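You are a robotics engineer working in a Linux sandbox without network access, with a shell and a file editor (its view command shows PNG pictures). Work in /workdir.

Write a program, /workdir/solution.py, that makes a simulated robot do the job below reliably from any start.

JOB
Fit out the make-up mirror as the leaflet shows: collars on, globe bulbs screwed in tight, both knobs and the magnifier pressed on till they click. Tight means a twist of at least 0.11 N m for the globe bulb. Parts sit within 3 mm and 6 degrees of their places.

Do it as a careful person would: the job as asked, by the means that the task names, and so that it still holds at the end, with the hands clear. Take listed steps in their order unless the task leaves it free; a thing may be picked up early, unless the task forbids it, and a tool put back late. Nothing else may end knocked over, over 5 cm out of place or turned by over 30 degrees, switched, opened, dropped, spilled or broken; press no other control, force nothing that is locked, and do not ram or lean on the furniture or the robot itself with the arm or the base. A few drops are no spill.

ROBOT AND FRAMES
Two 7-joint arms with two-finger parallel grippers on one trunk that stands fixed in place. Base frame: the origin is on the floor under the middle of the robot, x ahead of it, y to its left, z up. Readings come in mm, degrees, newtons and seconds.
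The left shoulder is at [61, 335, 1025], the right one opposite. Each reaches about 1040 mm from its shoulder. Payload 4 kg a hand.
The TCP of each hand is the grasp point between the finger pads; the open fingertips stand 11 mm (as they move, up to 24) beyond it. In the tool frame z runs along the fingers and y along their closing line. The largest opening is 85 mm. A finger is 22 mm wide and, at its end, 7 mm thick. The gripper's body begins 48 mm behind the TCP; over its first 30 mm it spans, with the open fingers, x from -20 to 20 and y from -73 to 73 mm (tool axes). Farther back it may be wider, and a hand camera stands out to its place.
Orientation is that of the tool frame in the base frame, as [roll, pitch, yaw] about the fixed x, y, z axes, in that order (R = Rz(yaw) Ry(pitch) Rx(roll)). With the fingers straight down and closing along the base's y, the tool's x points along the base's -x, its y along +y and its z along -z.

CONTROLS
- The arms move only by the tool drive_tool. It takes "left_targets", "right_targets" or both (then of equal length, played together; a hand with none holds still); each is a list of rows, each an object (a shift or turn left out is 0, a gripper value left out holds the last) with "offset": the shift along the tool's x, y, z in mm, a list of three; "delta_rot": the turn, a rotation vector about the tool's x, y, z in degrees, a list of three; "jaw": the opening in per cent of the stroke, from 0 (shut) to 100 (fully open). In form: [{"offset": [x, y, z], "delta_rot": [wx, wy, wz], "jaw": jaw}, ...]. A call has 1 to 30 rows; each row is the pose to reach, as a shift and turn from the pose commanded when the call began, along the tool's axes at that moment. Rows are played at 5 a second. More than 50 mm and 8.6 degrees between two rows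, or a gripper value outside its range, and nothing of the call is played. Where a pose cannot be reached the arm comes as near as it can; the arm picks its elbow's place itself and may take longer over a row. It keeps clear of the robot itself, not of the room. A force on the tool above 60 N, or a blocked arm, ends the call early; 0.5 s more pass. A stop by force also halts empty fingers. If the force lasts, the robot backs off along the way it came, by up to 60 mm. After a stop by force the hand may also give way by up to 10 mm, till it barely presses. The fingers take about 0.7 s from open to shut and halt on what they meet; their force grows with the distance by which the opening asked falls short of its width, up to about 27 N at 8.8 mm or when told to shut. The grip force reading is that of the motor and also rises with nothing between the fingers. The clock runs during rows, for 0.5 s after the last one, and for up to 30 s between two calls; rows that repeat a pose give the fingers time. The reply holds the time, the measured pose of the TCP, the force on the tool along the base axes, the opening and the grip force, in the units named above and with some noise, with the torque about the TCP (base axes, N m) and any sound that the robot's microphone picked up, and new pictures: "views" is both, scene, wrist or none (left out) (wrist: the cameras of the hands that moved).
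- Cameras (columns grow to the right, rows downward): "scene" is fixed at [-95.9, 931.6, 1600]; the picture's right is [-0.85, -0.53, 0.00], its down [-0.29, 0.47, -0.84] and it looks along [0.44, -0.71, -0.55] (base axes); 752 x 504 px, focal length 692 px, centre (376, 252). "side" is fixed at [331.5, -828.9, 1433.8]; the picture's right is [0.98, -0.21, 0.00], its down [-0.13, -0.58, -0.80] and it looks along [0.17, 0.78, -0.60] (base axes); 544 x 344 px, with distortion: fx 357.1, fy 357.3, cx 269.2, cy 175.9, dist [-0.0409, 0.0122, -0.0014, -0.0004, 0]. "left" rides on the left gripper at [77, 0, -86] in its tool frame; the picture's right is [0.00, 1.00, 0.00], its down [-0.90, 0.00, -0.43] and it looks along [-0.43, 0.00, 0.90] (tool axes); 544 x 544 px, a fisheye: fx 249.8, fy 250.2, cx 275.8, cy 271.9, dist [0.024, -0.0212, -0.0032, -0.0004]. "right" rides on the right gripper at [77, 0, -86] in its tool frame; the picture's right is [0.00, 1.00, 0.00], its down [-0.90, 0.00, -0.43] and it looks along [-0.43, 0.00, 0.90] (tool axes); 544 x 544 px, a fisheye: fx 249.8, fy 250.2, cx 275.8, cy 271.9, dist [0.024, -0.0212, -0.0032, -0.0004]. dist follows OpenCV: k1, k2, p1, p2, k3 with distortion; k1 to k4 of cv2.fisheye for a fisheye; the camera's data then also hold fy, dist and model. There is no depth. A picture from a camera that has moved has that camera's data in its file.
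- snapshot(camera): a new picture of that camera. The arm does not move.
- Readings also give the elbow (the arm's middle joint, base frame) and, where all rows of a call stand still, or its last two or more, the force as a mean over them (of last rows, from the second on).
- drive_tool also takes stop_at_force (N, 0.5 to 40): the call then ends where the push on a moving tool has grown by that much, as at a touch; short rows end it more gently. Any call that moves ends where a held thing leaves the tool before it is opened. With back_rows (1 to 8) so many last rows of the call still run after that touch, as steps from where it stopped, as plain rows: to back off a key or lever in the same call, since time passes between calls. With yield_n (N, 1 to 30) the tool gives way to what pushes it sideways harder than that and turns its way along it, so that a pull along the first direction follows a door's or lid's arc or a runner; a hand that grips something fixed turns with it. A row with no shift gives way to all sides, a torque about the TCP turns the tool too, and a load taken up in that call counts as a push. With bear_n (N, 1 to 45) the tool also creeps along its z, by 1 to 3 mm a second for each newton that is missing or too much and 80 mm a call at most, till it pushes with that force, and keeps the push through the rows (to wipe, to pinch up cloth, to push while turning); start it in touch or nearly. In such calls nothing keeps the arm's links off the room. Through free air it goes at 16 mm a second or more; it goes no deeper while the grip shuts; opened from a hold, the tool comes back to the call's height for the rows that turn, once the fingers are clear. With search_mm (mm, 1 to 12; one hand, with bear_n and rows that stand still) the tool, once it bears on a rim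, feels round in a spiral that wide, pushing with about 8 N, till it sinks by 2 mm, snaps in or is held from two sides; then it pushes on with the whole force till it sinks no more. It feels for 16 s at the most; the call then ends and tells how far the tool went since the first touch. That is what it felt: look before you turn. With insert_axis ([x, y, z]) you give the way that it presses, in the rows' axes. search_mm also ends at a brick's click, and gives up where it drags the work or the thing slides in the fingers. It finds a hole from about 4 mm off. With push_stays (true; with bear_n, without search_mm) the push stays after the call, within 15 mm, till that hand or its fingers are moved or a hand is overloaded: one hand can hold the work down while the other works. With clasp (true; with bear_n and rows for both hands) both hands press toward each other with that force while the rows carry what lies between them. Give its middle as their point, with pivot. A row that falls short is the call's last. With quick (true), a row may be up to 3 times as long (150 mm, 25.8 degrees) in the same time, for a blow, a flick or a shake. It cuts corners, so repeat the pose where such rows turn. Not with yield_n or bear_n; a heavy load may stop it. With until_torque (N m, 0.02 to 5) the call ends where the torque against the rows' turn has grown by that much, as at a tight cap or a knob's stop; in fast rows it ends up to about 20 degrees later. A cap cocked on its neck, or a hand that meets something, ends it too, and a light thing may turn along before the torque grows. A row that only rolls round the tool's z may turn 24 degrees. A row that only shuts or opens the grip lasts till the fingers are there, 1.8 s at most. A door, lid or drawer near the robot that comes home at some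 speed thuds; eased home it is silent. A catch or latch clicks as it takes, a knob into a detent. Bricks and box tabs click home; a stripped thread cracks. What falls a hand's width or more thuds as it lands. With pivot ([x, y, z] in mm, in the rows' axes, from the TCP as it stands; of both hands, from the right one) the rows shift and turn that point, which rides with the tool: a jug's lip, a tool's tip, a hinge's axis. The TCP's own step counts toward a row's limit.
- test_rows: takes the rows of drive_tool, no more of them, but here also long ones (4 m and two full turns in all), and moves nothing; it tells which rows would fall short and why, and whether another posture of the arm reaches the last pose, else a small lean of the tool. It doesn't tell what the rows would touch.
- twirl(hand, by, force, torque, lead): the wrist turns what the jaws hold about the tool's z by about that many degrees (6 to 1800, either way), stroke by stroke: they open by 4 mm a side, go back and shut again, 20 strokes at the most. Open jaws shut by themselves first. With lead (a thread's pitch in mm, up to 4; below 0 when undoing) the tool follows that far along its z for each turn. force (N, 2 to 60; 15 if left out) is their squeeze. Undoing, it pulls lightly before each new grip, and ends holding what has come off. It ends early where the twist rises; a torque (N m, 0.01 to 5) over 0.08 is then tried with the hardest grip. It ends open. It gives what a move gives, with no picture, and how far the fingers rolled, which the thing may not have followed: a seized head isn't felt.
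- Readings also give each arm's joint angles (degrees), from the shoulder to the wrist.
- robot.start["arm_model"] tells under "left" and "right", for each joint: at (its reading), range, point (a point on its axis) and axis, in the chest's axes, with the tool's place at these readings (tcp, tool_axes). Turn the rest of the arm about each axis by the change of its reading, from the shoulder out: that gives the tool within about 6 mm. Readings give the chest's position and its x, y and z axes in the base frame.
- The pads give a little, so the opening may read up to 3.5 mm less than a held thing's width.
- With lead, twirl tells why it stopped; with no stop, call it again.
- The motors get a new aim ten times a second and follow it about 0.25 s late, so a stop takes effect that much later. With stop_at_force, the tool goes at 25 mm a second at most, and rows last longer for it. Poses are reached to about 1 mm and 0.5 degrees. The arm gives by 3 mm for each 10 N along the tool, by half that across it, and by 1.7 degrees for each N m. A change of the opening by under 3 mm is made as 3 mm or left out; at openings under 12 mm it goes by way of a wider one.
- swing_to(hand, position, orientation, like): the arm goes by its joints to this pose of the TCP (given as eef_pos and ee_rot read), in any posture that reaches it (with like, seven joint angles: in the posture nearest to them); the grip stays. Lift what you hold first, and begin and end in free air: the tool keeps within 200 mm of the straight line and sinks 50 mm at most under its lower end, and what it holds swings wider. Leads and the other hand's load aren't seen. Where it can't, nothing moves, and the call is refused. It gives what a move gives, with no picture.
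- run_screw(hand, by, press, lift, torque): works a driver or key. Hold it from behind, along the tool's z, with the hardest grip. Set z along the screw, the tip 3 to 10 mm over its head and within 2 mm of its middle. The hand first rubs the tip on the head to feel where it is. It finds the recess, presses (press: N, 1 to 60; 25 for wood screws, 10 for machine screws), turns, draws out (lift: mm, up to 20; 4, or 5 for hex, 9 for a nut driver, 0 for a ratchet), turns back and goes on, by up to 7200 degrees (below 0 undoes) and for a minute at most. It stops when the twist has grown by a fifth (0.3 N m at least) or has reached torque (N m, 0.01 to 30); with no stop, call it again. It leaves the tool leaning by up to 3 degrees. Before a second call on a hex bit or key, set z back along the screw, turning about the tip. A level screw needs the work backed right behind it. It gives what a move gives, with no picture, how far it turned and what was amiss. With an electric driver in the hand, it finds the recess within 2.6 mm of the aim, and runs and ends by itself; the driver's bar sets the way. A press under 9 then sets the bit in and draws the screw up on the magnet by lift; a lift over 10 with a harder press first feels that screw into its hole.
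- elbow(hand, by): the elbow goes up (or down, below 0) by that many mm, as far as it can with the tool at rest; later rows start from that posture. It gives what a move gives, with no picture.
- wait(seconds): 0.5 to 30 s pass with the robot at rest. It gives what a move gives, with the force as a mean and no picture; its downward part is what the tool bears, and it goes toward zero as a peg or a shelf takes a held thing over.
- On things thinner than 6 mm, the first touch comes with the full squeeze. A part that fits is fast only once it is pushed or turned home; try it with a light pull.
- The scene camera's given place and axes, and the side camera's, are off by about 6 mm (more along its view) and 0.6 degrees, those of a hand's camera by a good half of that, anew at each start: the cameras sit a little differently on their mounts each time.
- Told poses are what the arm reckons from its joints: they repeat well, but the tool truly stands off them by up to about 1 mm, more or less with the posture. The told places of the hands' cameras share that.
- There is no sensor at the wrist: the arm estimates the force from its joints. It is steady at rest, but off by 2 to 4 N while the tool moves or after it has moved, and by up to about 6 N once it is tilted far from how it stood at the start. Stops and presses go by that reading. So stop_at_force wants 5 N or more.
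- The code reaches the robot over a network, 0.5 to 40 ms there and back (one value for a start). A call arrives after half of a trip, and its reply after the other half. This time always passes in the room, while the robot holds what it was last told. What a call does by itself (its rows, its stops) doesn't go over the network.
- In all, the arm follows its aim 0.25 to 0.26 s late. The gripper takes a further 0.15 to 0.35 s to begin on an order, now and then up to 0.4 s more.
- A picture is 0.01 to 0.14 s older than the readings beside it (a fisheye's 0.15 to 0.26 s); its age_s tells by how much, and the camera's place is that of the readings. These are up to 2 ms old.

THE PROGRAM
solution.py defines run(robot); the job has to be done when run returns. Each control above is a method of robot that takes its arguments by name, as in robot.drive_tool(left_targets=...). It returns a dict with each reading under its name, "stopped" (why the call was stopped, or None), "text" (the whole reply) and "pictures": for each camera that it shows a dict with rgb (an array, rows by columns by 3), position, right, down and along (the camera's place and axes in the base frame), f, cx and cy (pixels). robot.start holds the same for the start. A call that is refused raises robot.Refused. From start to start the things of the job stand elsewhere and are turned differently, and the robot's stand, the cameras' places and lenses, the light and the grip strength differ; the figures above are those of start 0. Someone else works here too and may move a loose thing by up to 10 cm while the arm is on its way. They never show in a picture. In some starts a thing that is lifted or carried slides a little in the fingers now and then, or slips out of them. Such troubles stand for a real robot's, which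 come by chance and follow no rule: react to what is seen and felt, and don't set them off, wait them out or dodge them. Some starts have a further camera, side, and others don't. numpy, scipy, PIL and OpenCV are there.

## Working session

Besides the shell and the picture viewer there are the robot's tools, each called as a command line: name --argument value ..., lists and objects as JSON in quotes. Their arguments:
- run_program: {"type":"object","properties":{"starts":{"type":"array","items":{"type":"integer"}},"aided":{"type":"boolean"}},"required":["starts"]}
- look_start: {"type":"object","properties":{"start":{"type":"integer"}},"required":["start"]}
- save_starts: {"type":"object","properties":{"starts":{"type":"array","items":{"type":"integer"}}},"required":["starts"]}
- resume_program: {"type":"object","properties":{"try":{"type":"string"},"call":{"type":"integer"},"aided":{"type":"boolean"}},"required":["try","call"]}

Start 0 reads:
clock: 0.0
left_eef_pos: [400.1, 226.3, 1145.7]
left_ee_rot: [-180.0, 0.0, -180.0]
left_force: [0.0, 0.0, 0.0]
left_moment: [0.0, 0.0, 0.0]
left_width: 85.2
left_gripper_force: 0.2
left_joint angles: [5.7, 6.1, -12.7, 81.9, 1.4, 92.2, 161.7]
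left_elbow: [104.0, 331.1, 1443.1]
right_eef_pos: [446.7, -109.7, 1119.7]
right_ee_rot: [-179.9, 0.0, -180.0]
right_force: [0.0, 0.0, 0.0]
right_moment: [0.0, 0.0, 0.0]
right_width: 85.2
right_gripper_force: 0.0
right_joint angles: [14.0, 19.9, -23.9, 70.3, 8.0, 91.4, 143.5]
right_elbow: [197.9, -301.8, 1421.2]
chest position: [0.0, -0.0, 1024.8]
chest axes: [[1.0, -0.0002, 0.0], [0.0002, 1.0, 0.0], [0.0, 0.0, 1.0]]
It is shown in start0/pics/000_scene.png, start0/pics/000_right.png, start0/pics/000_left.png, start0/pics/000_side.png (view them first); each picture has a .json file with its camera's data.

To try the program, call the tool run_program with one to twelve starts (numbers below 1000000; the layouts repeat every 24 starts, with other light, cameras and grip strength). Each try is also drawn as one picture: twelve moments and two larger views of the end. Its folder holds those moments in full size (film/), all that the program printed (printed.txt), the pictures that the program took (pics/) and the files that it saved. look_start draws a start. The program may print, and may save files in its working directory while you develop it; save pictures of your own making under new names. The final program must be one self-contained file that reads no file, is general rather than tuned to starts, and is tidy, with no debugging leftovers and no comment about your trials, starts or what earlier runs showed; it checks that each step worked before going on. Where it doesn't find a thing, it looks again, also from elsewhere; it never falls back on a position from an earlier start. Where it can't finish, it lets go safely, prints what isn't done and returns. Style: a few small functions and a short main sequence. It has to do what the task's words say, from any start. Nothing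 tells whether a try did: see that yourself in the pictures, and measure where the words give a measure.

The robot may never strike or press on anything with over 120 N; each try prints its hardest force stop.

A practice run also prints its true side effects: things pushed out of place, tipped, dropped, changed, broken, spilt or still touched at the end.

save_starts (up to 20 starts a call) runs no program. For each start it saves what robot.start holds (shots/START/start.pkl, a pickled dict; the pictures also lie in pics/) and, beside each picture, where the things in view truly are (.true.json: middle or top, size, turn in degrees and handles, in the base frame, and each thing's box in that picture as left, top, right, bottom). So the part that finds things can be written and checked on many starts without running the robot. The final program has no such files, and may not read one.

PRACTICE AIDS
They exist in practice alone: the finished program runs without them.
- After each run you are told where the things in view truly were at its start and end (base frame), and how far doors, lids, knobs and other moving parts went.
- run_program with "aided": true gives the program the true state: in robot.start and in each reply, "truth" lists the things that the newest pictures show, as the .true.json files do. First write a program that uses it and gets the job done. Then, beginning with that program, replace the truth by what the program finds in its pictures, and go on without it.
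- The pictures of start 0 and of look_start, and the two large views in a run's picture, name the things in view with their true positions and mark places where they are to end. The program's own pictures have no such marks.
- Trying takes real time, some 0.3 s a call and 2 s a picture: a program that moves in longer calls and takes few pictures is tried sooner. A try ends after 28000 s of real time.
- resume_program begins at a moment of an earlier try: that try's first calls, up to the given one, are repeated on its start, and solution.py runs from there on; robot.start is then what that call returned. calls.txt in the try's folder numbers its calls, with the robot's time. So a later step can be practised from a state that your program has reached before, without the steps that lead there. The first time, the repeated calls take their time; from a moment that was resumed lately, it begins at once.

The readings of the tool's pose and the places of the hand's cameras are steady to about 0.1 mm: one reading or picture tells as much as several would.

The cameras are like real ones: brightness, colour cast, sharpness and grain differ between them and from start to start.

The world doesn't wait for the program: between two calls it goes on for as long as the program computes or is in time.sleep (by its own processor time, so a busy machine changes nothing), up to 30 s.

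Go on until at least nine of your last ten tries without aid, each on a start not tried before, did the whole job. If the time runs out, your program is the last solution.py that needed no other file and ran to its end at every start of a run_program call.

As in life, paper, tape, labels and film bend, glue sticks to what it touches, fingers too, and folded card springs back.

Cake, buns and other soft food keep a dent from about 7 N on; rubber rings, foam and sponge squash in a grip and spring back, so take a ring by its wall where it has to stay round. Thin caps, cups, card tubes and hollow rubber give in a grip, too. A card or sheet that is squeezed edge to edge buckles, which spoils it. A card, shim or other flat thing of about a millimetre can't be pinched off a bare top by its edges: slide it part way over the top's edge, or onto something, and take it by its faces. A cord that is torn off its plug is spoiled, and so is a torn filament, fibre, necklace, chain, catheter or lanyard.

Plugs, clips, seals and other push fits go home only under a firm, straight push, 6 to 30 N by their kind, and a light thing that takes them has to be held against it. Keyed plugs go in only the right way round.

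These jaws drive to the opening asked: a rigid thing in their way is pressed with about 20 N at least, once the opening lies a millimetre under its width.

```bash
cd /workdir; ls -laR . | head -50; cat start0/pics/*.json; nproc; python3 -c "import cv2, scipy, numpy; print(cv2.__version__, scipy.__version__, numpy.__version__)"; pip list 2>/dev/null
```

```text
.:
total 16
drwxr-xr-x  4 agent agent 4096 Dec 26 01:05 .
drwxr-xr-x 22 root  root  4096 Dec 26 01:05 ..
drwxr-xr-x  2 agent agent 4096 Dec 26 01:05 pics
drwxr-xr-x  3 agent agent 4096 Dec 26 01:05 start0

./pics:
total 8
drwxr-xr-x 2 agent agent 4096 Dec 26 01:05 .
drwxr-xr-x 4 agent agent 4096 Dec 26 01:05 ..

./start0:
total 12
drwxr-xr-x 3 agent agent 4096 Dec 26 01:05 .
drwxr-xr-x 4 agent agent 4096 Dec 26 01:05 ..
drwxr-xr-x 2 agent agent 4096 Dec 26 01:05 pics

./start0/pics:
total 1700
drwxr-xr-x 2 agent agent   4096 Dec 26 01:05 .
drwxr-xr-x 3 agent agent   4096 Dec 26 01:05 ..
-rw-r--r-- 1 agent agent    271 Jan  1  1970 000_left.json
-rw-r--r-- 1 agent agent 389121 Jan  1  1970 000_left.png
-rw-r--r-- 1 agent agent    273 Jan  1  1970 000_right.json
-rw-r--r-- 1 agent agent 419116 Jan  1  1970 000_right.png
-rw-r--r-- 1 agent agent    195 Jan  1  1970 000_scene.json
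-rw-r--r-- 1 agent agent 613051 Jan  1  1970 000_scene.png
-rw-r--r-- 1 agent agent    276 Jan  1  1970 000_side.json
-rw-r--r-- 1 agent agent 286344 Jan  1  1970 000_side.png
{"position": [323.4, 226.1, 1232.3], "right": [-0.0008, 1.0, -0.0005], "down": [0.9023, 0.001, 0.4309], "along": [0.4309, -0.0001, -0.9023], "f": 249.8, "cx": 275.8, "cy": 271.9, "fy": 250.2, "dist": [0.024, -0.0212, -0.0032, -0.0004], "model": "fisheye", "age_s": 0.176}{"position": [370.2, -109.9, 1206.3], "right": [-0.0011, 1.0, -0.0026], "down": [0.9022, 0.0022, 0.4315], "along": [0.4315, -0.0019, -0.9022], "f": 249.8, "cx": 275.8, "cy": 271.9, "fy": 250.2, "dist": [0.024, -0.0212, -0.0032, -0.0004], "model": "fisheye", "age_s": 0.181}{"position": [-95.9, 931.6, 1600.0], "right": [-0.849, -0.5284, 0.0], "down": [-0.2901, 0.4662, -0.8358], "along": [0.4416, -0.7096, -0.5491], "f": 692.4, "cx": 376.0, "cy": 252.0, "age_s": 0.03}{"position": [331.5, -828.9, 1433.8], "right": [0.9766, -0.215, 0.0], "down": [-0.1281, -0.5817, -0.8032], "along": [0.1727, 0.7844, -0.5957], "f": 357.1, "cx": 269.2, "cy": 175.9, "fy": 357.3, "dist": [-0.0409, 0.0122, -0.0014, -0.0004, 0], "model": "radial", "age_s": 0.013}2
4.12.0 1.16.1 2.3.5
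```

View /workdir/start0/pics/000_scene.png

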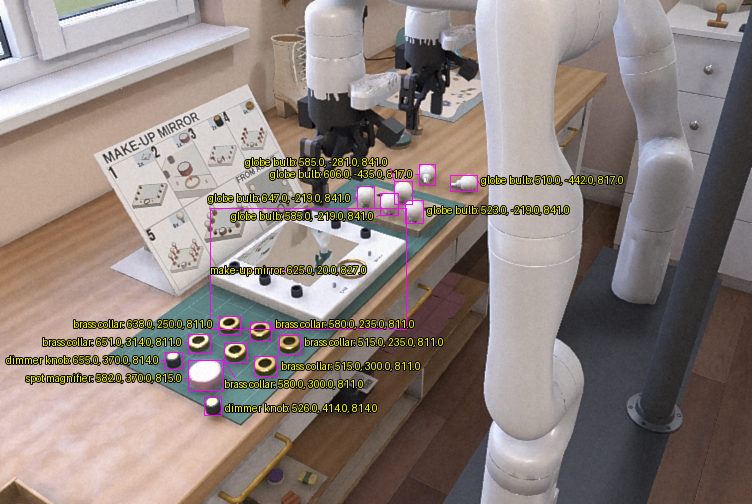

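View /workdir/start0/pics/000_right.png

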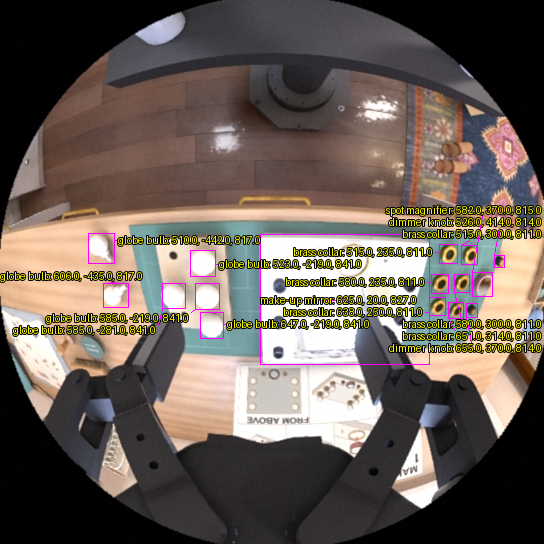

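View /workdir/start0/pics/000_left.png

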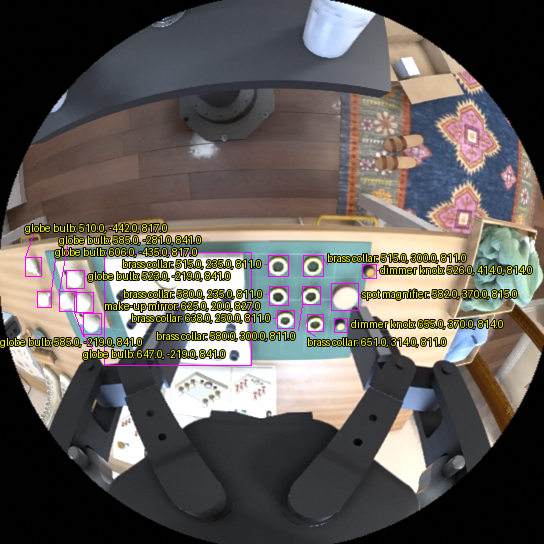

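View /workdir/start0/pics/000_side.png

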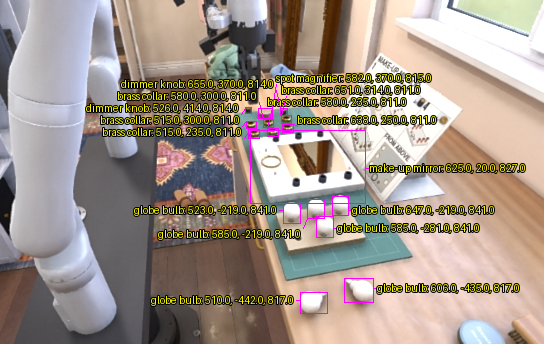

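save_starts --starts '[0,1,2,3,4,5,6,7,8,9,10,11]'

```text
shots/0: start.pkl, pics/000_scene.true.json, pics/000_right.true.json, pics/000_left.true.json, pics/000_side.true.json
shots/1: start.pkl, pics/000_scene.true.json, pics/000_right.true.json, pics/000_left.true.json, pics/000_side.true.json
shots/2: start.pkl, pics/000_scene.true.json, pics/000_right.true.json, pics/000_left.true.json, pics/000_side.true.json
shots/3: start.pkl, pics/000_scene.true.json, pics/000_right.true.json, pics/000_left.true.json, pics/000_side.true.json
shots/4: start.pkl, pics/000_scene.true.json, pics/000_right.true.json, pics/000_left.true.json, pics/000_side.true.json
shots/5: start.pkl, pics/000_scene.true.json, pics/000_right.true.json, pics/000_left.true.json, pics/000_side.true.json
shots/6: start.pkl, pics/000_scene.true.json, pics/000_right.true.json, pics/000_left.true.json, pics/000_side.true.json
shots/7: start.pkl, pics/000_scene.true.json, pics/000_right.true.json, pics/000_left.true.json, pics/000_side.true.json
shots/8: start.pkl, pics/000_scene.true.json, pics/000_right.true.json, pics/000_left.true.json, pics/000_side.true.json
shots/9: start.pkl, pics/000_scene.true.json, pics/000_right.true.json, pics/000_left.true.json, pics/000_side.true.json
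shots/10: start.pkl, pics/000_scene.true.json, pics/000_right.true.json, pics/000_left.true.json, pics/000_side.true.json
shots/11: start.pkl, pics/000_scene.true.json, pics/000_right.true.json, pics/000_left.true.json, pics/000_side.true.json
```

save_starts --starts '[12,13,14,15,16,17,18,19,20,21,22,23]'

```text
shots/12: start.pkl, pics/000_scene.true.json, pics/000_right.true.json, pics/000_left.true.json, pics/000_side.true.json
shots/13: start.pkl, pics/000_scene.true.json, pics/000_right.true.json, pics/000_left.true.json, pics/000_side.true.json
shots/14: start.pkl, pics/000_scene.true.json, pics/000_right.true.json, pics/000_left.true.json, pics/000_side.true.json
shots/15: start.pkl, pics/000_scene.true.json, pics/000_right.true.json, pics/000_left.true.json, pics/000_side.true.json
shots/16: start.pkl, pics/000_scene.true.json, pics/000_right.true.json, pics/000_left.true.json, pics/000_side.true.json
shots/17: start.pkl, pics/000_scene.true.json, pics/000_right.true.json, pics/000_left.true.json, pics/000_side.true.json
shots/18: start.pkl, pics/000_scene.true.json, pics/000_right.true.json, pics/000_left.true.json, pics/000_side.true.json
shots/19: start.pkl, pics/000_scene.true.json, pics/000_right.true.json, pics/000_left.true.json, pics/000_side.true.json
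shots/20: start.pkl, pics/000_scene.true.json, pics/000_right.true.json, pics/000_left.true.json, pics/000_side.true.json
shots/21: start.pkl, pics/000_scene.true.json, pics/000_right.true.json, pics/000_left.true.json, pics/000_side.true.json
shots/22: start.pkl, pics/000_scene.true.json, pics/000_right.true.json, pics/000_left.true.json, pics/000_side.true.json
shots/23: start.pkl, pics/000_scene.true.json, pics/000_right.true.json, pics/000_left.true.json, pics/000_side.true.json
```

```bash
cd /workdir; ls -R shots/0 shots/1; cat shots/0/pics/000_scene.true.json; python3 -c "
import pickle
s=pickle.load(open('shots/0/start.pkl','rb'))
for k,v in s.items():
    if k=='pictures':
        for c,p in v.items(): print(c,{kk:(vv if kk!='rgb' else vv.shape) for kk,vv in p.items()})
    else: print(k,v)
"
```

```text
shots/0:
pics
start.pkl

shots/0/pics:
000_left.json
000_left.png
000_left.true.json
000_right.json
000_right.png
000_right.true.json
000_scene.json
000_scene.png
000_scene.true.json
000_side.json
000_side.png
000_side.true.json

shots/1:
pics
start.pkl

shots/1/pics:
000_left.json
000_left.png
000_left.true.json
000_right.json
000_right.png
000_right.true.json
000_scene.json
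000_scene.png
000_scene.true.json
000_side.json
000_side.png
000_side.true.json
{"time_s": 0.0, "things": [{"name": "make-up mirror", "centre": [625.0, 20.0, 827.0], "size": [300.0, 270.0, 44.0], "yaw": -90.0, "tilt": 0, "foot_top_z": [805.0, 849.0], "box": [210, 208, 406, 329]}, {"name": "brass collar", "centre": [515.0, 235.0, 811.0], "size": [36.0, 36.0, 13.0], "yaw": -90.0, "tilt": 0, "foot_top_z": [805.0, 818.0], "box": [279, 335, 300, 354]}, {"name": "brass collar", "centre": [515.0, 300.0, 811.0], "size": [36.0, 36.0, 13.0], "yaw": -90.0, "tilt": 0, "foot_top_z": [805.0, 818.0], "box": [254, 356, 277, 376]}, {"name": "brass collar", "centre": [580.0, 235.0, 811.0], "size": [36.0, 36.0, 13.0], "yaw": -90.0, "tilt": 0, "foot_top_z": [805.0, 818.0], "box": [250, 322, 271, 341]}, {"name": "brass collar", "centre": [580.0, 300.0, 811.0], "size": [36.0, 36.0, 13.0], "yaw": -90.0, "tilt": 0, "foot_top_z": [805.0, 818.0], "box": [224, 343, 247, 362]}, {"name": "brass collar", "centre": [638.0, 250.0, 811.0], "size": [36.0, 36.0, 13.0], "yaw": -137.0, "tilt": 0, "foot_top_z": [805.0, 818.0], "box": [219, 316, 240, 334]}, {"name": "brass collar", "centre": [651.0, 314.0, 811.0], "size": [36.0, 36.0, 13.0], "yaw": 26.0, "tilt": 0, "foot_top_z": [805.0, 818.0], "box": [188, 334, 210, 353]}, {"name": "globe bulb", "centre": [523.0, -219.0, 841.0], "size": [40.0, 40.0, 64.0], "yaw": -90.0, "tilt": 0, "foot_top_z": [809.0, 872.0], "box": [405, 200, 423, 223]}, {"name": "globe bulb", "centre": [585.0, -219.0, 841.0], "size": [40.0, 40.0, 64.0], "yaw": -90.0, "tilt": 0, "foot_top_z": [809.0, 872.0], "box": [380, 193, 398, 215]}, {"name": "globe bulb", "centre": [647.0, -219.0, 841.0], "size": [40.0, 40.0, 64.0], "yaw": -90.0, "tilt": 0, "foot_top_z": [809.0, 872.0], "box": [357, 186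, 374, 208]}, {"name": "globe bulb", "centre": [606.0, -435.0, 817.0], "size": [40.0, 40.0, 64.0], "yaw": 28.0, "tilt": 77, "foot_top_z": [790.0, 843.0], "box": [419, 164, 435, 185]}, {"name": "globe bulb", "centre": [585.0, -281.0, 841.0], "size": [40.0, 40.0, 64.0], "yaw": -90.0, "tilt": 0, "foot_top_z": [809.0, 872.0], "box": [394, 181, 412, 204]}, {"name": "globe bulb", "centre": [510.0, -442.0, 817.0], "size": [40.0, 40.0, 64.0], "yaw": 137.0, "tilt": 77, "foot_top_z": [784.0, 850.0], "box": [450, 175, 477, 191]}, {"name": "dimmer knob", "centre": [526.0, 414.0, 814.0], "size": [24.0, 23.0, 17.0], "yaw": -123.0, "tilt": 0, "foot_top_z": [805.0, 822.0], "box": [204, 397, 221, 415]}, {"name": "dimmer knob", "centre": [655.0, 370.0, 814.0], "size": [24.0, 23.0, 17.0], "yaw": -90.0, "tilt": 0, "foot_top_z": [805.0, 822.0], "box": [165, 352, 182, 369]}, {"name": "spot magnifier", "centre": [582.0, 370.0, 815.0], "size": [52.0, 52.0, 20.0], "yaw": -90.0, "tilt": 0, "foot_top_z": [805.0, 825.0], "box": [188, 360, 223, 390]}]}stopped None
text clock: 0.0
left_eef_pos: [400.1, 226.3, 1145.7]
left_ee_rot: [-180.0, 0.0, -180.0]
left_force: [0.0, 0.0, 0.0]
left_moment: [0.0, 0.0, 0.0]
left_width: 85.2
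left_gripper_force: 0.2
left_joint angles: [5.7, 6.1, -12.7, 81.9, 1.4, 92.2, 161.7]
left_elbow: [104.0, 331.1, 1443.1]
right_eef_pos: [446.7, -109.7, 1119.7]
right_ee_rot: [-179.9, 0.0, -180.0]
right_force: [0.0, 0.0, 0.0]
right_moment: [0.0, 0.0, 0.0]
right_width: 85.2
right_gripper_force: 0.0
right_joint angles: [14.0, 19.9, -23.9, 70.3, 8.0, 91.4, 143.5]
right_elbow: [197.9, -301.8, 1421.2]
chest position: [0.0, -0.0, 1024.8]
chest axes: [[1.0, -0.0002, 0.0], [0.0002, 1.0, 0.0], [0.0, 0.0, 1.0]]
clock 0.0
left_eef_pos [400.1, 226.3, 1145.7]
left_ee_rot [-180.0, 0.0, -180.0]
left_force [0.0, 0.0, 0.0]
left_moment [0.0, 0.0, 0.0]
left_width 85.2
left_gripper_force 0.2
left_joint angles [5.7, 6.1, -12.7, 81.9, 1.4, 92.2, 161.7]
left_elbow [104.0, 331.1, 1443.1]
right_eef_pos [446.7, -109.7, 1119.7]
right_ee_rot [-179.9, 0.0, -180.0]
right_force [0.0, 0.0, 0.0]
right_moment [0.0, 0.0, 0.0]
right_width 85.2
right_gripper_force 0.0
right_joint angles [14.0, 19.9, -23.9, 70.3, 8.0, 91.4, 143.5]
right_elbow [197.9, -301.8, 1421.2]
chest position [0.0, -0.0, 1024.8]
chest axes [[1.0, -0.0002, 0.0], [0.0002, 1.0, 0.0], [0.0, 0.0, 1.0]]
scene {'position': array([ -95.9,  931.6, 1600. ]), 'right': array([-0.849 , -0.5284,  0.    ]), 'down': array([-0.2901,  0.4662, -0.8358]), 'along': array([ 0.4416, -0.7096, -0.5491]), 'f': 692.4, 'cx': 376.0, 'cy': 252.0, 'age_s': 0.03, 'rgb': (504, 752, 3)}
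right {'position': array([ 370.2, -109.9, 1206.3]), 'right': array([-0.0011,  1.    , -0.0026]), 'down': array([0.9022, 0.0022, 0.4315]), 'along': array([ 0.4315, -0.0019, -0.9022]), 'f': 249.8, 'cx': 275.8, 'cy': 271.9, 'fy': 250.2, 'dist': array([ 0.024 , -0.0212, -0.0032, -0.0004]), 'model': 'fisheye', 'age_s': 0.181, 'rgb': (544, 544, 3)}
left {'position': array([ 323.4,  226.1, 1232.3]), 'right': array([-8.e-04,  1.e+00, -5.e-04]), 'down': array([0.9023, 0.001 , 0.4309]), 'along': array([ 4.309e-01, -1.000e-04, -9.023e-01]), 'f': 249.8, 'cx': 275.8, 'cy': 271.9, 'fy': 250.2, 'dist': array([ 0.024 , -0.0212, -0.0032, -0.0004]), 'model': 'fisheye', 'age_s': 0.176, 'rgb': (544, 544, 3)}
side {'position': array([ 331.5, -828.9, 1433.8]), 'right': array([ 0.9766, -0.215 ,  0.    ]), 'down': array([-0.1281, -0.5817, -0.8032]), 'along': array([ 0.1727,  0.7844, -0.5957]), 'f': 357.1, 'cx': 269.2, 'cy': 175.9, 'fy': 357.3, 'dist': array([-0.0409,  0.0122, -0.0014, -0.0004,  0.    ]), 'model': 'radial', 'age_s': 0.013, 'rgb': (344, 544, 3)}
arm_model {'left': {'at': [5.65, 6.13, -12.75, 81.85, 1.36, 92.17, 161.73], 'range': [[-175.0, 175.0], [-126.0, 126.0], [-175.0, 175.0], [2.0, 145.0], [-175.0, 175.0], [-117.0, 117.0], [-175.0, 175.0]], 'point': [[60.0, 330.0, -128.4], [60.5, 335.3, 0.0], [83.5, 339.5, 209.2], [103.9, 331.2, 418.5], [299.7, 259.8, 426.5], [400.1, 226.5, 430.5], [400.1, 226.3, 263.1]], 'axis': [[0.0, 0.0, -1.0], [0.0985, 0.9951, 0.0], [0.1063, -0.0105, 0.9943], [0.3144, 0.949, -0.0236], [0.9489, -0.3134, 0.0378], [0.3136, 0.9496, 0.0002], [-0.0001, 0.0002, -1.0]], 'slides': [False, False, False, False, False, False, False], 'tcp': [400.0, 226.4, 121.0], 'tool_axes': [[-1.0, 0.0002, 0.0001], [0.0002, 1.0, 0.0002], [-0.0001, 0.0002, -1.0]]}, 'right': {'at':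 [14.05, 19.93, -23.93, 70.33, 8.04, 91.36, 143.53], 'range': [[-175.0, 175.0], [-126.0, 126.0], [-175.0, 175.0], [2.0, 145.0], [-175.0, 175.0], [-117.0, 117.0], [-175.0, 175.0]], 'point': [[60.0, -330.0, -128.4], [61.3, -335.2, 0.0], [132.4, -324.0, 197.8], [198.2, -301.5, 396.4], [362.0, -172.5, 402.1], [447.0, -109.3, 404.5], [446.9, -109.5, 237.1]], 'axis': [[0.0, 0.0, 1.0], [-0.2428, 0.9701, 0.0], [-0.3307, -0.0828, -0.9401], [-0.5917, 0.7942, 0.1383], [-0.8036, -0.5948, -0.023], [-0.5949, 0.8038, -0.0015], [-0.0003, 0.0017, 1.0]], 'slides': [False, False, False, False, False, False, False], 'tcp': [447.0, -109.7, 95.0], 'tool_axes': [[-1.0, -0.0006, -0.0003], [-0.0006, 1.0, -0.0017], [0.0003, -0.0017, -1.0]]}}
```

```bash
cd /workdir; cat > /workdir/tab.py <<'E'
import json,pickle,glob,sys
for s in map(int,sys.argv[1:]):
    st=pickle.load(open(f'shots/{s}/start.pkl','rb'))
    print('==',s,st['left_eef_pos'],st['left_ee_rot'],st['right_eef_pos'],st['right_ee_rot'],st['chest position'],list(st['pictures']))
    seen={}
    for f in glob.glob(f'shots/{s}/pics/*.true.json'):
        for t in json.load(open(f))['things']:
            seen[(t['name'],tuple(t['centre']))]=t
    for k in sorted(seen):
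        t=seen[k]; print('  ',t['name'],t['centre'],t['size'],t['yaw'],t['tilt'],t['foot_top_z'],{a:b for a,b in t.items() if a not in('name','centre','size','yaw','tilt','foot_top_z','box')} or '')
E
python3 tab.py 1 2 3 4 5 6 7 8 9 10 11
```

```text
== 1 [425.0, 177.0, 1155.0] [-180.0, 0.1, 179.9] [428.9, -165.5, 1126.9] [179.9, 0.0, 180.0] [-0.2, 0.1, 1024.6] ['scene', 'right', 'left', 'side']
   brass collar [615.0, 135.0, 811.0] [36.0, 36.0, 13.0] -90.0 0 [805.0, 818.0] 
   brass collar [615.0, 200.0, 811.0] [36.0, 36.0, 13.0] -90.0 0 [805.0, 818.0] 
   brass collar [673.0, 190.0, 811.0] [36.0, 36.0, 13.0] 92.0 0 [805.0, 818.0] 
   brass collar [680.0, 135.0, 811.0] [36.0, 36.0, 13.0] -90.0 0 [805.0, 818.0] 
   brass collar [745.0, 200.0, 811.0] [36.0, 36.0, 13.0] -90.0 0 [805.0, 818.0] 
   brass collar [759.0, 112.0, 811.0] [36.0, 36.0, 13.0] -35.0 0 [805.0, 818.0] 
   dimmer knob [755.0, 270.0, 814.0] [24.0, 23.0, 17.0] -90.0 0 [805.0, 822.0] 
   dimmer knob [768.0, 324.0, 811.0] [24.0, 23.0, 17.0] -8.0 15 [800.0, 823.0] 
   globe bulb [653.0, -447.0, 822.0] [40.0, 40.0, 64.0] 10.0 77 [794.0, 849.0] 
   globe bulb [667.0, -259.0, 822.0] [40.0, 40.0, 64.0] 127.0 77 [790.0, 854.0] 
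   globe bulb [685.0, -381.0, 841.0] [40.0, 40.0, 64.0] -90.0 0 [809.0, 872.0] 
   globe bulb [685.0, -319.0, 841.0] [40.0, 40.0, 64.0] -90.0 0 [809.0, 872.0] 
   globe bulb [707.0, -490.0, 817.0] [40.0, 40.0, 64.0] -149.0 79 [791.0, 844.0] 
   globe bulb [747.0, -319.0, 841.0] [40.0, 40.0, 64.0] -90.0 0 [809.0, 872.0] 
   make-up mirror [725.0, -80.0, 827.0] [300.0, 270.0, 44.0] -90.0 0 [805.0, 849.0] 
   spot magnifier [682.0, 270.0, 815.0] [52.0, 52.0, 20.0] -90.0 0 [805.0, 825.0] 
== 2 [419.9, 187.8, 1119.6] [180.0, 0.0, 180.0] [400.2, -224.7, 1149.3] [-180.0, -0.1, -179.9] [-0.1, -0.1, 1024.7] ['scene', 'right', 'left', 'side']
   brass collar [562.0, 141.0, 811.0] [36.0, 36.0, 13.0] -90.0 0 [805.0, 818.0] 
   brass collar [562.0, 206.0, 811.0] [36.0, 36.0, 13.0] -90.0 0 [805.0, 818.0] 
   brass collar [627.0, 141.0, 811.0] [36.0, 36.0, 13.0] -90.0 0 [805.0, 818.0] 
   brass collar [627.0, 206.0, 811.0] [36.0, 36.0, 13.0] -90.0 0 [805.0, 818.0] 
   brass collar [692.0, 141.0, 811.0] [36.0, 36.0, 13.0] -90.0 0 [805.0, 818.0] 
   brass collar [692.0, 206.0, 811.0] [36.0, 36.0, 13.0] -90.0 0 [805.0, 818.0] 
   dimmer knob [626.0, 326.0, 812.0] [24.0, 23.0, 17.0] -81.0 21 [799.0, 825.0] 
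   dimmer knob [708.0, 290.0, 814.0] [24.0, 23.0, 17.0] 43.0 0 [805.0, 822.0] 
   globe bulb [530.0, -423.0, 820.0] [40.0, 40.0, 64.0] 166.0 69 [786.0, 854.0] 
   globe bulb [571.0, -313.0, 841.0] [40.0, 40.0, 64.0] -90.0 0 [809.0, 872.0] 
   globe bulb [633.0, -313.0, 841.0] [40.0, 40.0, 64.0] -90.0 0 [809.0, 872.0] 
   globe bulb [654.0, -452.0, 822.0] [40.0, 40.0, 64.0] 23.0 77 [793.0, 851.0] 
   globe bulb [695.0, -375.0, 841.0] [40.0, 40.0, 64.0] -90.0 0 [809.0, 872.0] 
   globe bulb [695.0, -313.0, 841.0] [40.0, 40.0, 64.0] -90.0 0 [809.0, 872.0] 
   make-up mirror [673.0, -74.0, 827.0] [300.0, 270.0, 44.0] -90.0 0 [805.0, 849.0] 
   spot magnifier [629.0, 276.0, 815.0] [52.0, 52.0, 20.0] -90.0 0 [805.0, 825.0] 
== 3 [438.6, 138.4, 1141.3] [-180.0, 0.0, 180.0] [426.9, -171.9, 1143.9] [180.0, 0.0, -180.0] [0.1, 0.0, 1024.8] ['scene', 'right', 'left', 'side']
   brass collar [615.0, 135.0, 811.0] [36.0, 36.0, 13.0] -90.0 0 [805.0, 818.0] 
   brass collar [615.0, 200.0, 811.0] [36.0, 36.0, 13.0] -90.0 0 [805.0, 818.0] 
   brass collar [680.0, 135.0, 811.0] [36.0, 36.0, 13.0] -90.0 0 [805.0, 818.0] 
   brass collar [680.0, 200.0, 811.0] [36.0, 36.0, 13.0] -90.0 0 [805.0, 818.0] 
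   brass collar [745.0, 200.0, 811.0] [36.0, 36.0, 13.0] -90.0 0 [805.0, 818.0] 
   brass collar [782.0, 119.0, 811.0] [36.0, 36.0, 13.0] -16.0 0 [805.0, 818.0] 
   dimmer knob [564.0, 216.0, 812.0] [24.0, 23.0, 17.0] -109.0 19 [799.0, 825.0] 
   dimmer knob [754.0, 253.0, 814.0] [24.0, 23.0, 17.0] 0.0 0 [805.0, 822.0] 
   globe bulb [607.0, -526.0, 817.0] [40.0, 40.0, 64.0] -120.0 77 [783.0, 850.0] 
   globe bulb [623.0, -319.0, 841.0] [40.0, 40.0, 64.0] -90.0 0 [809.0, 872.0] 
   globe bulb [685.0, -381.0, 841.0] [40.0, 40.0, 64.0] -90.0 0 [809.0, 872.0] 
   globe bulb [685.0, -319.0, 841.0] [40.0, 40.0, 64.0] -90.0 0 [809.0, 872.0] 
   globe bulb [754.0, -466.0, 822.0] [40.0, 40.0, 64.0] -66.0 77 [790.0, 854.0] 
   globe bulb [764.0, -271.0, 821.0] [40.0, 40.0, 64.0] 31.0 78 [791.0, 852.0] 
   make-up mirror [725.0, -80.0, 827.0] [300.0, 270.0, 44.0] -90.0 0 [805.0, 849.0] 
   spot magnifier [654.0, 293.0, 815.0] [52.0, 52.0, 20.0] 74.0 0 [805.0, 825.0] 
== 4 [399.1, 228.2, 1123.5] [-180.0, 0.0, 179.9] [436.9, -143.0, 1101.0] [180.0, 0.0, -180.0] [-0.3, 0.0, 1024.6] ['scene', 'right', 'left', 'side']
   brass collar [615.0, 235.0, 811.0] [36.0, 36.0, 13.0] -90.0 0 [805.0, 818.0] 
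   brass collar [615.0, 300.0, 811.0] [36.0, 36.0, 13.0] -90.0 0 [805.0, 818.0] 
   brass collar [680.0, 235.0, 811.0] [36.0, 36.0, 13.0] -90.0 0 [805.0, 818.0] 
   brass collar [680.0, 300.0, 811.0] [36.0, 36.0, 13.0] -90.0 0 [805.0, 818.0] 
   brass collar [735.0, 259.0, 811.0] [36.0, 36.0, 13.0] 86.0 0 [805.0, 818.0] 
   brass collar [754.0, 419.0, 811.0] [36.0, 36.0, 13.0] 45.0 14 [798.0, 823.0] 
   dimmer knob [561.0, 288.0, 811.0] [24.0, 23.0, 17.0] -98.0 15 [800.0, 823.0] 
   dimmer knob [758.0, 350.0, 814.0] [24.0, 23.0, 17.0] 39.0 0 [805.0, 822.0] 
   globe bulb [619.0, -360.0, 821.0] [40.0, 40.0, 64.0] 156.0 71 [792.0, 850.0] 
   globe bulb [623.0, -281.0, 841.0] [40.0, 40.0, 64.0] -90.0 0 [809.0, 872.0] 
   globe bulb [623.0, -219.0, 841.0] [40.0, 40.0, 64.0] -90.0 0 [809.0, 872.0] 
   globe bulb [685.0, -219.0, 841.0] [40.0, 40.0, 64.0] -90.0 0 [809.0, 872.0] 
   globe bulb [690.0, -347.0, 821.0] [40.0, 40.0, 64.0] 134.0 71 [792.0, 850.0] 
   globe bulb [747.0, -219.0, 841.0] [40.0, 40.0, 64.0] -90.0 0 [809.0, 872.0] 
   make-up mirror [725.0, 20.0, 827.0] [300.0, 270.0, 44.0] -90.0 0 [805.0, 849.0] 
   spot magnifier [664.0, 419.0, 814.0] [52.0, 52.0, 20.0] -74.0 11 [799.0, 830.0] 
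== 5 [478.5, 257.8, 1064.0] [180.0, 0.0, 180.0] [417.2, -193.4, 1134.3] [-180.0, 0.1, -180.0] [-0.1, -0.1, 1024.9] ['scene', 'right', 'left', 'side']
   brass collar [565.0, 185.0, 811.0] [36.0, 36.0, 13.0] -90.0 0 [805.0, 818.0] 
   brass collar [565.0, 250.0, 811.0] [36.0, 36.0, 13.0] -90.0 0 [805.0, 818.0] 
   brass collar [622.0, 195.0, 811.0] [36.0, 36.0, 13.0] -170.0 0 [805.0, 818.0] 
   brass collar [630.0, 250.0, 811.0] [36.0, 36.0, 13.0] -90.0 0 [805.0, 818.0] 
   brass collar [633.0, 368.0, 811.0] [36.0, 36.0, 13.0] 126.0 14 [798.0, 823.0] 
   brass collar [730.0, 225.0, 811.0] [36.0, 36.0, 13.0] -176.0 0 [805.0, 818.0] 
   dimmer knob [539.0, 298.0, 814.0] [24.0, 23.0, 17.0] 134.0 0 [805.0, 822.0] 
   dimmer knob [740.0, 270.0, 814.0] [24.0, 23.0, 17.0] -9.0 0 [805.0, 822.0] 
   globe bulb [573.0, -269.0, 841.0] [40.0, 40.0, 64.0] -90.0 0 [809.0, 872.0] 
   globe bulb [579.0, -468.0, 817.0] [40.0, 40.0, 64.0] -20.0 77 [787.0, 847.0] 
   globe bulb [635.0, -269.0, 841.0] [40.0, 40.0, 64.0] -90.0 0 [809.0, 872.0] 
   globe bulb [697.0, -331.0, 841.0] [40.0, 40.0, 64.0] -90.0 0 [809.0, 872.0] 
   globe bulb [708.0, -222.0, 827.0] [40.0, 40.0, 64.0] 22.0 103 [796.0, 858.0] 
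   globe bulb [721.0, -409.0, 822.0] [40.0, 40.0, 64.0] 148.0 77 [794.0, 850.0] 
   make-up mirror [675.0, -30.0, 827.0] [300.0, 270.0, 44.0] -90.0 0 [805.0, 849.0] 
   spot magnifier [720.0, 341.0, 815.0] [52.0, 52.0, 20.0] -167.0 0 [805.0, 825.0] 
== 6 [484.2, 246.7, 1066.9] [180.0, 0.0, 180.0] [427.6, -168.2, 1116.7] [-180.0, -0.1, -179.9] [-0.1, -0.2, 1024.7] ['scene', 'right', 'left', 'side']
   brass collar [515.0, 185.0, 811.0] [36.0, 36.0, 13.0] -90.0 0 [805.0, 818.0] 
   brass collar [515.0, 250.0, 811.0] [36.0, 36.0, 13.0] -90.0 0 [805.0, 818.0] 
   brass collar [580.0, 185.0, 811.0] [36.0, 36.0, 13.0] -90.0 0 [805.0, 818.0] 
   brass collar [580.0, 250.0, 811.0] [36.0, 36.0, 13.0] -90.0 0 [805.0, 818.0] 
   brass collar [663.0, 156.0, 811.0] [36.0, 36.0, 13.0] 23.0 0 [805.0, 818.0] 
   brass collar [663.0, 247.0, 811.0] [36.0, 36.0, 13.0] 67.0 0 [805.0, 818.0] 
   dimmer knob [491.0, 323.0, 814.0] [24.0, 23.0, 17.0] -49.0 0 [805.0, 822.0] 
   dimmer knob [642.0, 327.0, 814.0] [24.0, 23.0, 17.0] 139.0 0 [805.0, 822.0] 
   globe bulb [519.0, -406.0, 822.0] [40.0, 40.0, 64.0] 135.0 77 [793.0, 850.0] 
   globe bulb [523.0, -331.0, 841.0] [40.0, 40.0, 64.0] -90.0 0 [809.0, 872.0] 
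   globe bulb [523.0, -269.0, 841.0] [40.0, 40.0, 64.0] -90.0 0 [809.0, 872.0] 
   globe bulb [585.0, -269.0, 841.0] [40.0, 40.0, 64.0] -90.0 0 [809.0, 872.0] 
   globe bulb [647.0, -269.0, 841.0] [40.0, 40.0, 64.0] -90.0 0 [809.0, 872.0] 
   globe bulb [653.0, -472.0, 817.0] [40.0, 40.0, 64.0] -74.0 77 [784.0, 850.0] 
   make-up mirror [625.0, -30.0, 827.0] [300.0, 270.0, 44.0] -90.0 0 [805.0, 849.0] 
   spot magnifier [582.0, 320.0, 815.0] [52.0, 52.0, 20.0] -90.0 0 [805.0, 825.0] 
== 7 [389.0, 245.6, 1108.6] [180.0, 0.1, -179.9] [428.7, -166.8, 1080.8] [-180.0, 0.0, 180.0] [-0.0, -0.1, 1024.9] ['scene', 'right', 'left', 'side']
   brass collar [615.0, 235.0, 811.0] [36.0, 36.0, 13.0] -90.0 0 [805.0, 818.0] 
   brass collar [615.0, 300.0, 811.0] [36.0, 36.0, 13.0] -90.0 0 [805.0, 818.0] 
   brass collar [680.0, 300.0, 811.0] [36.0, 36.0, 13.0] -90.0 0 [805.0, 818.0] 
   brass collar [687.0, 217.0, 811.0] [36.0, 36.0, 13.0] 171.0 0 [805.0, 818.0] 
   brass collar [745.0, 235.0, 811.0] [36.0, 36.0, 13.0] -90.0 0 [805.0, 818.0] 
   brass collar [745.0, 300.0, 811.0] [36.0, 36.0, 13.0] -90.0 0 [805.0, 818.0] 
   dimmer knob [608.0, 420.0, 812.0] [24.0, 23.0, 17.0] -16.0 21 [799.0, 826.0] 
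   dimmer knob [783.0, 398.0, 814.0] [24.0, 23.0, 17.0] -53.0 0 [805.0, 822.0] 
   globe bulb [607.0, -356.0, 822.0] [40.0, 40.0, 64.0] 138.0 77 [793.0, 851.0] 
   globe bulb [620.0, -168.0, 826.0] [40.0, 40.0, 64.0] 86.0 102 [796.0, 857.0] 
   globe bulb [623.0, -281.0, 841.0] [40.0, 40.0, 64.0] -90.0 0 [809.0, 872.0] 
   globe bulb [685.0, -219.0, 841.0] [40.0, 40.0, 64.0] -90.0 0 [809.0, 872.0] 
   globe bulb [715.0, -358.0, 822.0] [40.0, 40.0, 64.0] -31.0 77 [789.0, 855.0] 
   globe bulb [747.0, -219.0, 841.0] [40.0, 40.0, 64.0] -90.0 0 [809.0, 872.0] 
   make-up mirror [725.0, 20.0, 827.0] [300.0, 270.0, 44.0] -90.0 0 [805.0, 849.0] 
   spot magnifier [682.0, 370.0, 815.0] [52.0, 52.0, 20.0] -90.0 0 [805.0, 825.0] 
== 8 [417.6, 191.7, 1098.8] [-179.9, -0.1, 180.0] [423.7, -179.2, 1145.7] [-179.9, 0.0, 179.9] [-0.2, 0.0, 1024.6] ['scene', 'right', 'left', 'side']
   brass collar [515.0, 250.0, 811.0] [36.0, 36.0, 13.0] -90.0 0 [805.0, 818.0] 
   brass collar [554.0, 194.0, 811.0] [36.0, 36.0, 13.0] 179.0 0 [805.0, 818.0] 
   brass collar [580.0, 250.0, 811.0] [36.0, 36.0, 13.0] -90.0 0 [805.0, 818.0] 
   brass collar [614.0, 181.0, 811.0] [36.0, 36.0, 13.0] 156.0 0 [805.0, 818.0] 
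   brass collar [657.0, 303.0, 811.0] [36.0, 36.0, 13.0] 30.0 0 [805.0, 818.0] 
   brass collar [671.0, 198.0, 811.0] [36.0, 36.0, 13.0] 5.0 0 [805.0, 818.0] 
   dimmer knob [507.0, 305.0, 814.0] [24.0, 23.0, 17.0] -9.0 0 [805.0, 822.0] 
   dimmer knob [691.0, 360.0, 814.0] [24.0, 23.0, 17.0] 54.0 0 [805.0, 822.0] 
   globe bulb [495.0, -388.0, 825.0] [40.0, 40.0, 64.0] -58.0 96 [798.0, 853.0] 
   globe bulb [500.0, -202.0, 821.0] [40.0, 40.0, 64.0] 94.0 78 [787.0, 856.0] 
   globe bulb [564.0, -391.0, 822.0] [40.0, 40.0, 64.0] -135.0 77 [789.0, 855.0] 
   globe bulb [585.0, -269.0, 841.0] [40.0, 40.0, 64.0] -90.0 0 [809.0, 872.0] 
   globe bulb [647.0, -269.0, 841.0] [40.0, 40.0, 64.0] -90.0 0 [809.0, 872.0] 
   globe bulb [715.0, -316.0, 822.0] [40.0, 40.0, 64.0] 25.0 77 [790.0, 854.0] 
   make-up mirror [625.0, -30.0, 827.0] [300.0, 270.0, 44.0] -90.0 0 [805.0, 849.0] 
   spot magnifier [573.0, 332.0, 815.0] [52.0, 52.0, 20.0] 155.0 0 [805.0, 825.0] 
== 9 [403.1, 221.0, 1132.7] [-180.0, 0.1, 180.0] [372.4, -54.4, 1153.1] [-180.0, 0.0, 180.0] [0.1, -0.1, 1024.7] ['scene', 'right', 'left', 'side']
   brass collar [512.0, 364.0, 811.0] [36.0, 36.0, 13.0] 165.0 0 [805.0, 818.0] 
   brass collar [515.0, 285.0, 811.0] [36.0, 36.0, 13.0] -90.0 0 [805.0, 818.0] 
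   brass collar [579.0, 307.0, 811.0] [36.0, 36.0, 13.0] 148.0 0 [805.0, 818.0] 
   brass collar [652.0, 472.0, 810.0] [36.0, 36.0, 13.0] 42.0 12 [798.0, 822.0] 
   brass collar [654.0, 357.0, 811.0] [36.0, 36.0, 13.0] 167.0 0 [805.0, 818.0] 
   brass collar [682.0, 270.0, 811.0] [36.0, 36.0, 13.0] -54.0 0 [805.0, 818.0] 
   dimmer knob [477.0, 419.0, 814.0] [24.0, 23.0, 17.0] -114.0 0 [805.0, 822.0] 
   dimmer knob [655.0, 420.0, 814.0] [24.0, 23.0, 17.0] -90.0 0 [805.0, 822.0] 
   globe bulb [487.0, -124.0, 821.0] [40.0, 40.0, 64.0] -175.0 78 [791.0, 852.0] 
   globe bulb [577.0, -303.0, 822.0] [40.0, 40.0, 64.0] -75.0 77 [790.0, 854.0] 
   globe bulb [585.0, -231.0, 841.0] [40.0, 40.0, 64.0] -90.0 0 [809.0, 872.0] 
   globe bulb [585.0, -169.0, 841.0] [40.0, 40.0, 64.0] -90.0 0 [809.0, 872.0] 
   globe bulb [654.0, -120.0, 826.0] [40.0, 40.0, 64.0] 90.0 102 [796.0, 857.0] 
   globe bulb [706.0, -297.0, 822.0] [40.0, 40.0, 64.0] -39.0 77 [788.0, 855.0] 
   make-up mirror [625.0, 70.0, 827.0] [300.0, 270.0, 44.0] -90.0 0 [805.0, 849.0] 
   spot magnifier [582.0, 420.0, 815.0] [52.0, 52.0, 20.0] -90.0 0 [805.0, 825.0] 
== 10 [435.1, 148.6, 1052.0] [180.0, 0.0, -180.0] [475.2, -264.0, 1087.2] [179.9, 0.1, -180.0] [-0.2, -0.0, 1024.9] ['scene', 'right', 'left', 'side']
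   brass collar [565.0, 135.0, 811.0] [36.0, 36.0, 13.0] -90.0 0 [805.0, 818.0] 
   brass collar [565.0, 200.0, 811.0] [36.0, 36.0, 13.0] -90.0 0 [805.0, 818.0] 
   brass collar [630.0, 135.0, 811.0] [36.0, 36.0, 13.0] -90.0 0 [805.0, 818.0] 
   brass collar [630.0, 200.0, 811.0] [36.0, 36.0, 13.0] -90.0 0 [805.0, 818.0] 
   brass collar [695.0, 135.0, 811.0] [36.0, 36.0, 13.0] -90.0 0 [805.0, 818.0] 
   brass collar [695.0, 200.0, 811.0] [36.0, 36.0, 13.0] -90.0 0 [805.0, 818.0] 
   dimmer knob [532.0, 324.0, 812.0] [24.0, 23.0, 17.0] -39.0 16 [799.0, 824.0] 
   dimmer knob [727.0, 311.0, 814.0] [24.0, 23.0, 17.0] -54.0 0 [805.0, 822.0] 
   globe bulb [560.0, -458.0, 822.0] [40.0, 40.0, 64.0] 29.0 77 [792.0, 852.0] 
   globe bulb [573.0, -319.0, 841.0] [40.0, 40.0, 64.0] -90.0 0 [809.0, 872.0] 
   globe bulb [622.0, -426.0, 826.0] [40.0, 40.0, 64.0] -82.0 102 [796.0, 857.0] 
   globe bulb [638.0, -271.0, 826.0] [40.0, 40.0, 64.0] 96.0 102 [796.0, 857.0] 
   globe bulb [684.0, -494.0, 817.0] [40.0, 40.0, 64.0] -120.0 77 [788.0, 845.0] 
   globe bulb [703.0, -271.0, 826.0] [40.0, 40.0, 64.0] 122.0 102 [796.0, 857.0] 
   make-up mirror [675.0, -80.0, 827.0] [300.0, 270.0, 44.0] -90.0 0 [805.0, 849.0] 
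   spot magnifier [632.0, 270.0, 815.0] [52.0, 52.0, 20.0] -90.0 0 [805.0, 825.0] 
== 11 [425.5, 174.0, 1122.2] [-179.9, 0.1, 179.9] [423.1, -180.0, 1129.2] [180.0, 0.0, -180.0] [0.0, -0.0, 1024.9] ['scene', 'right', 'left', 'side']
   brass collar [565.0, 135.0, 811.0] [36.0, 36.0, 13.0] -90.0 0 [805.0, 818.0] 
   brass collar [565.0, 200.0, 811.0] [36.0, 36.0, 13.0] -90.0 0 [805.0, 818.0] 
   brass collar [630.0, 135.0, 811.0] [36.0, 36.0, 13.0] -90.0 0 [805.0, 818.0] 
   brass collar [639.0, 235.0, 811.0] [36.0, 36.0, 13.0] 57.0 0 [805.0, 818.0] 
   brass collar [693.0, 109.0, 811.0] [36.0, 36.0, 13.0] -23.0 0 [805.0, 818.0] 
   brass collar [715.0, 190.0, 811.0] [36.0, 36.0, 13.0] 158.0 0 [805.0, 818.0] 
   dimmer knob [551.0, 282.0, 814.0] [24.0, 23.0, 17.0] -176.0 0 [805.0, 822.0] 
   dimmer knob [715.0, 309.0, 814.0] [24.0, 23.0, 17.0] 101.0 0 [805.0, 822.0] 
   globe bulb [562.0, -420.0, 837.0] [40.0, 40.0, 64.0] -131.0 0 [805.0, 868.0] 
   globe bulb [573.0, -319.0, 841.0] [40.0, 40.0, 64.0] -90.0 0 [809.0, 872.0] 
   globe bulb [635.0, -381.0, 841.0] [40.0, 40.0, 64.0] -90.0 0 [809.0, 872.0] 
   globe bulb [635.0, -319.0, 841.0] [40.0, 40.0, 64.0] -90.0 0 [809.0, 872.0] 
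   globe bulb [652.0, -476.0, 819.0] [40.0, 40.0, 64.0] -88.0 63 [787.0, 852.0] 
   globe bulb [697.0, -319.0, 841.0] [40.0, 40.0, 64.0] -90.0 0 [809.0, 872.0] 
   make-up mirror [675.0, -80.0, 827.0] [300.0, 270.0, 44.0] -90.0 0 [805.0, 849.0] 
   spot magnifier [627.0, 305.0, 815.0] [52.0, 52.0, 20.0] 170.0 0 [805.0, 825.0] 
```

```bash
cd /workdir; mkdir -p v; python3 -c "
from PIL import Image
for k in range(4):
    W=Image.new('RGB',(752*2,504*3))
    for i in range(6):
        W.paste(Image.open(f'shots/{k*6+i}/pics/000_scene.png'),((i%2)*752,(i//2)*504))
    W.save(f'v/sc{k}.png')
"
```

```text
(no output)
```

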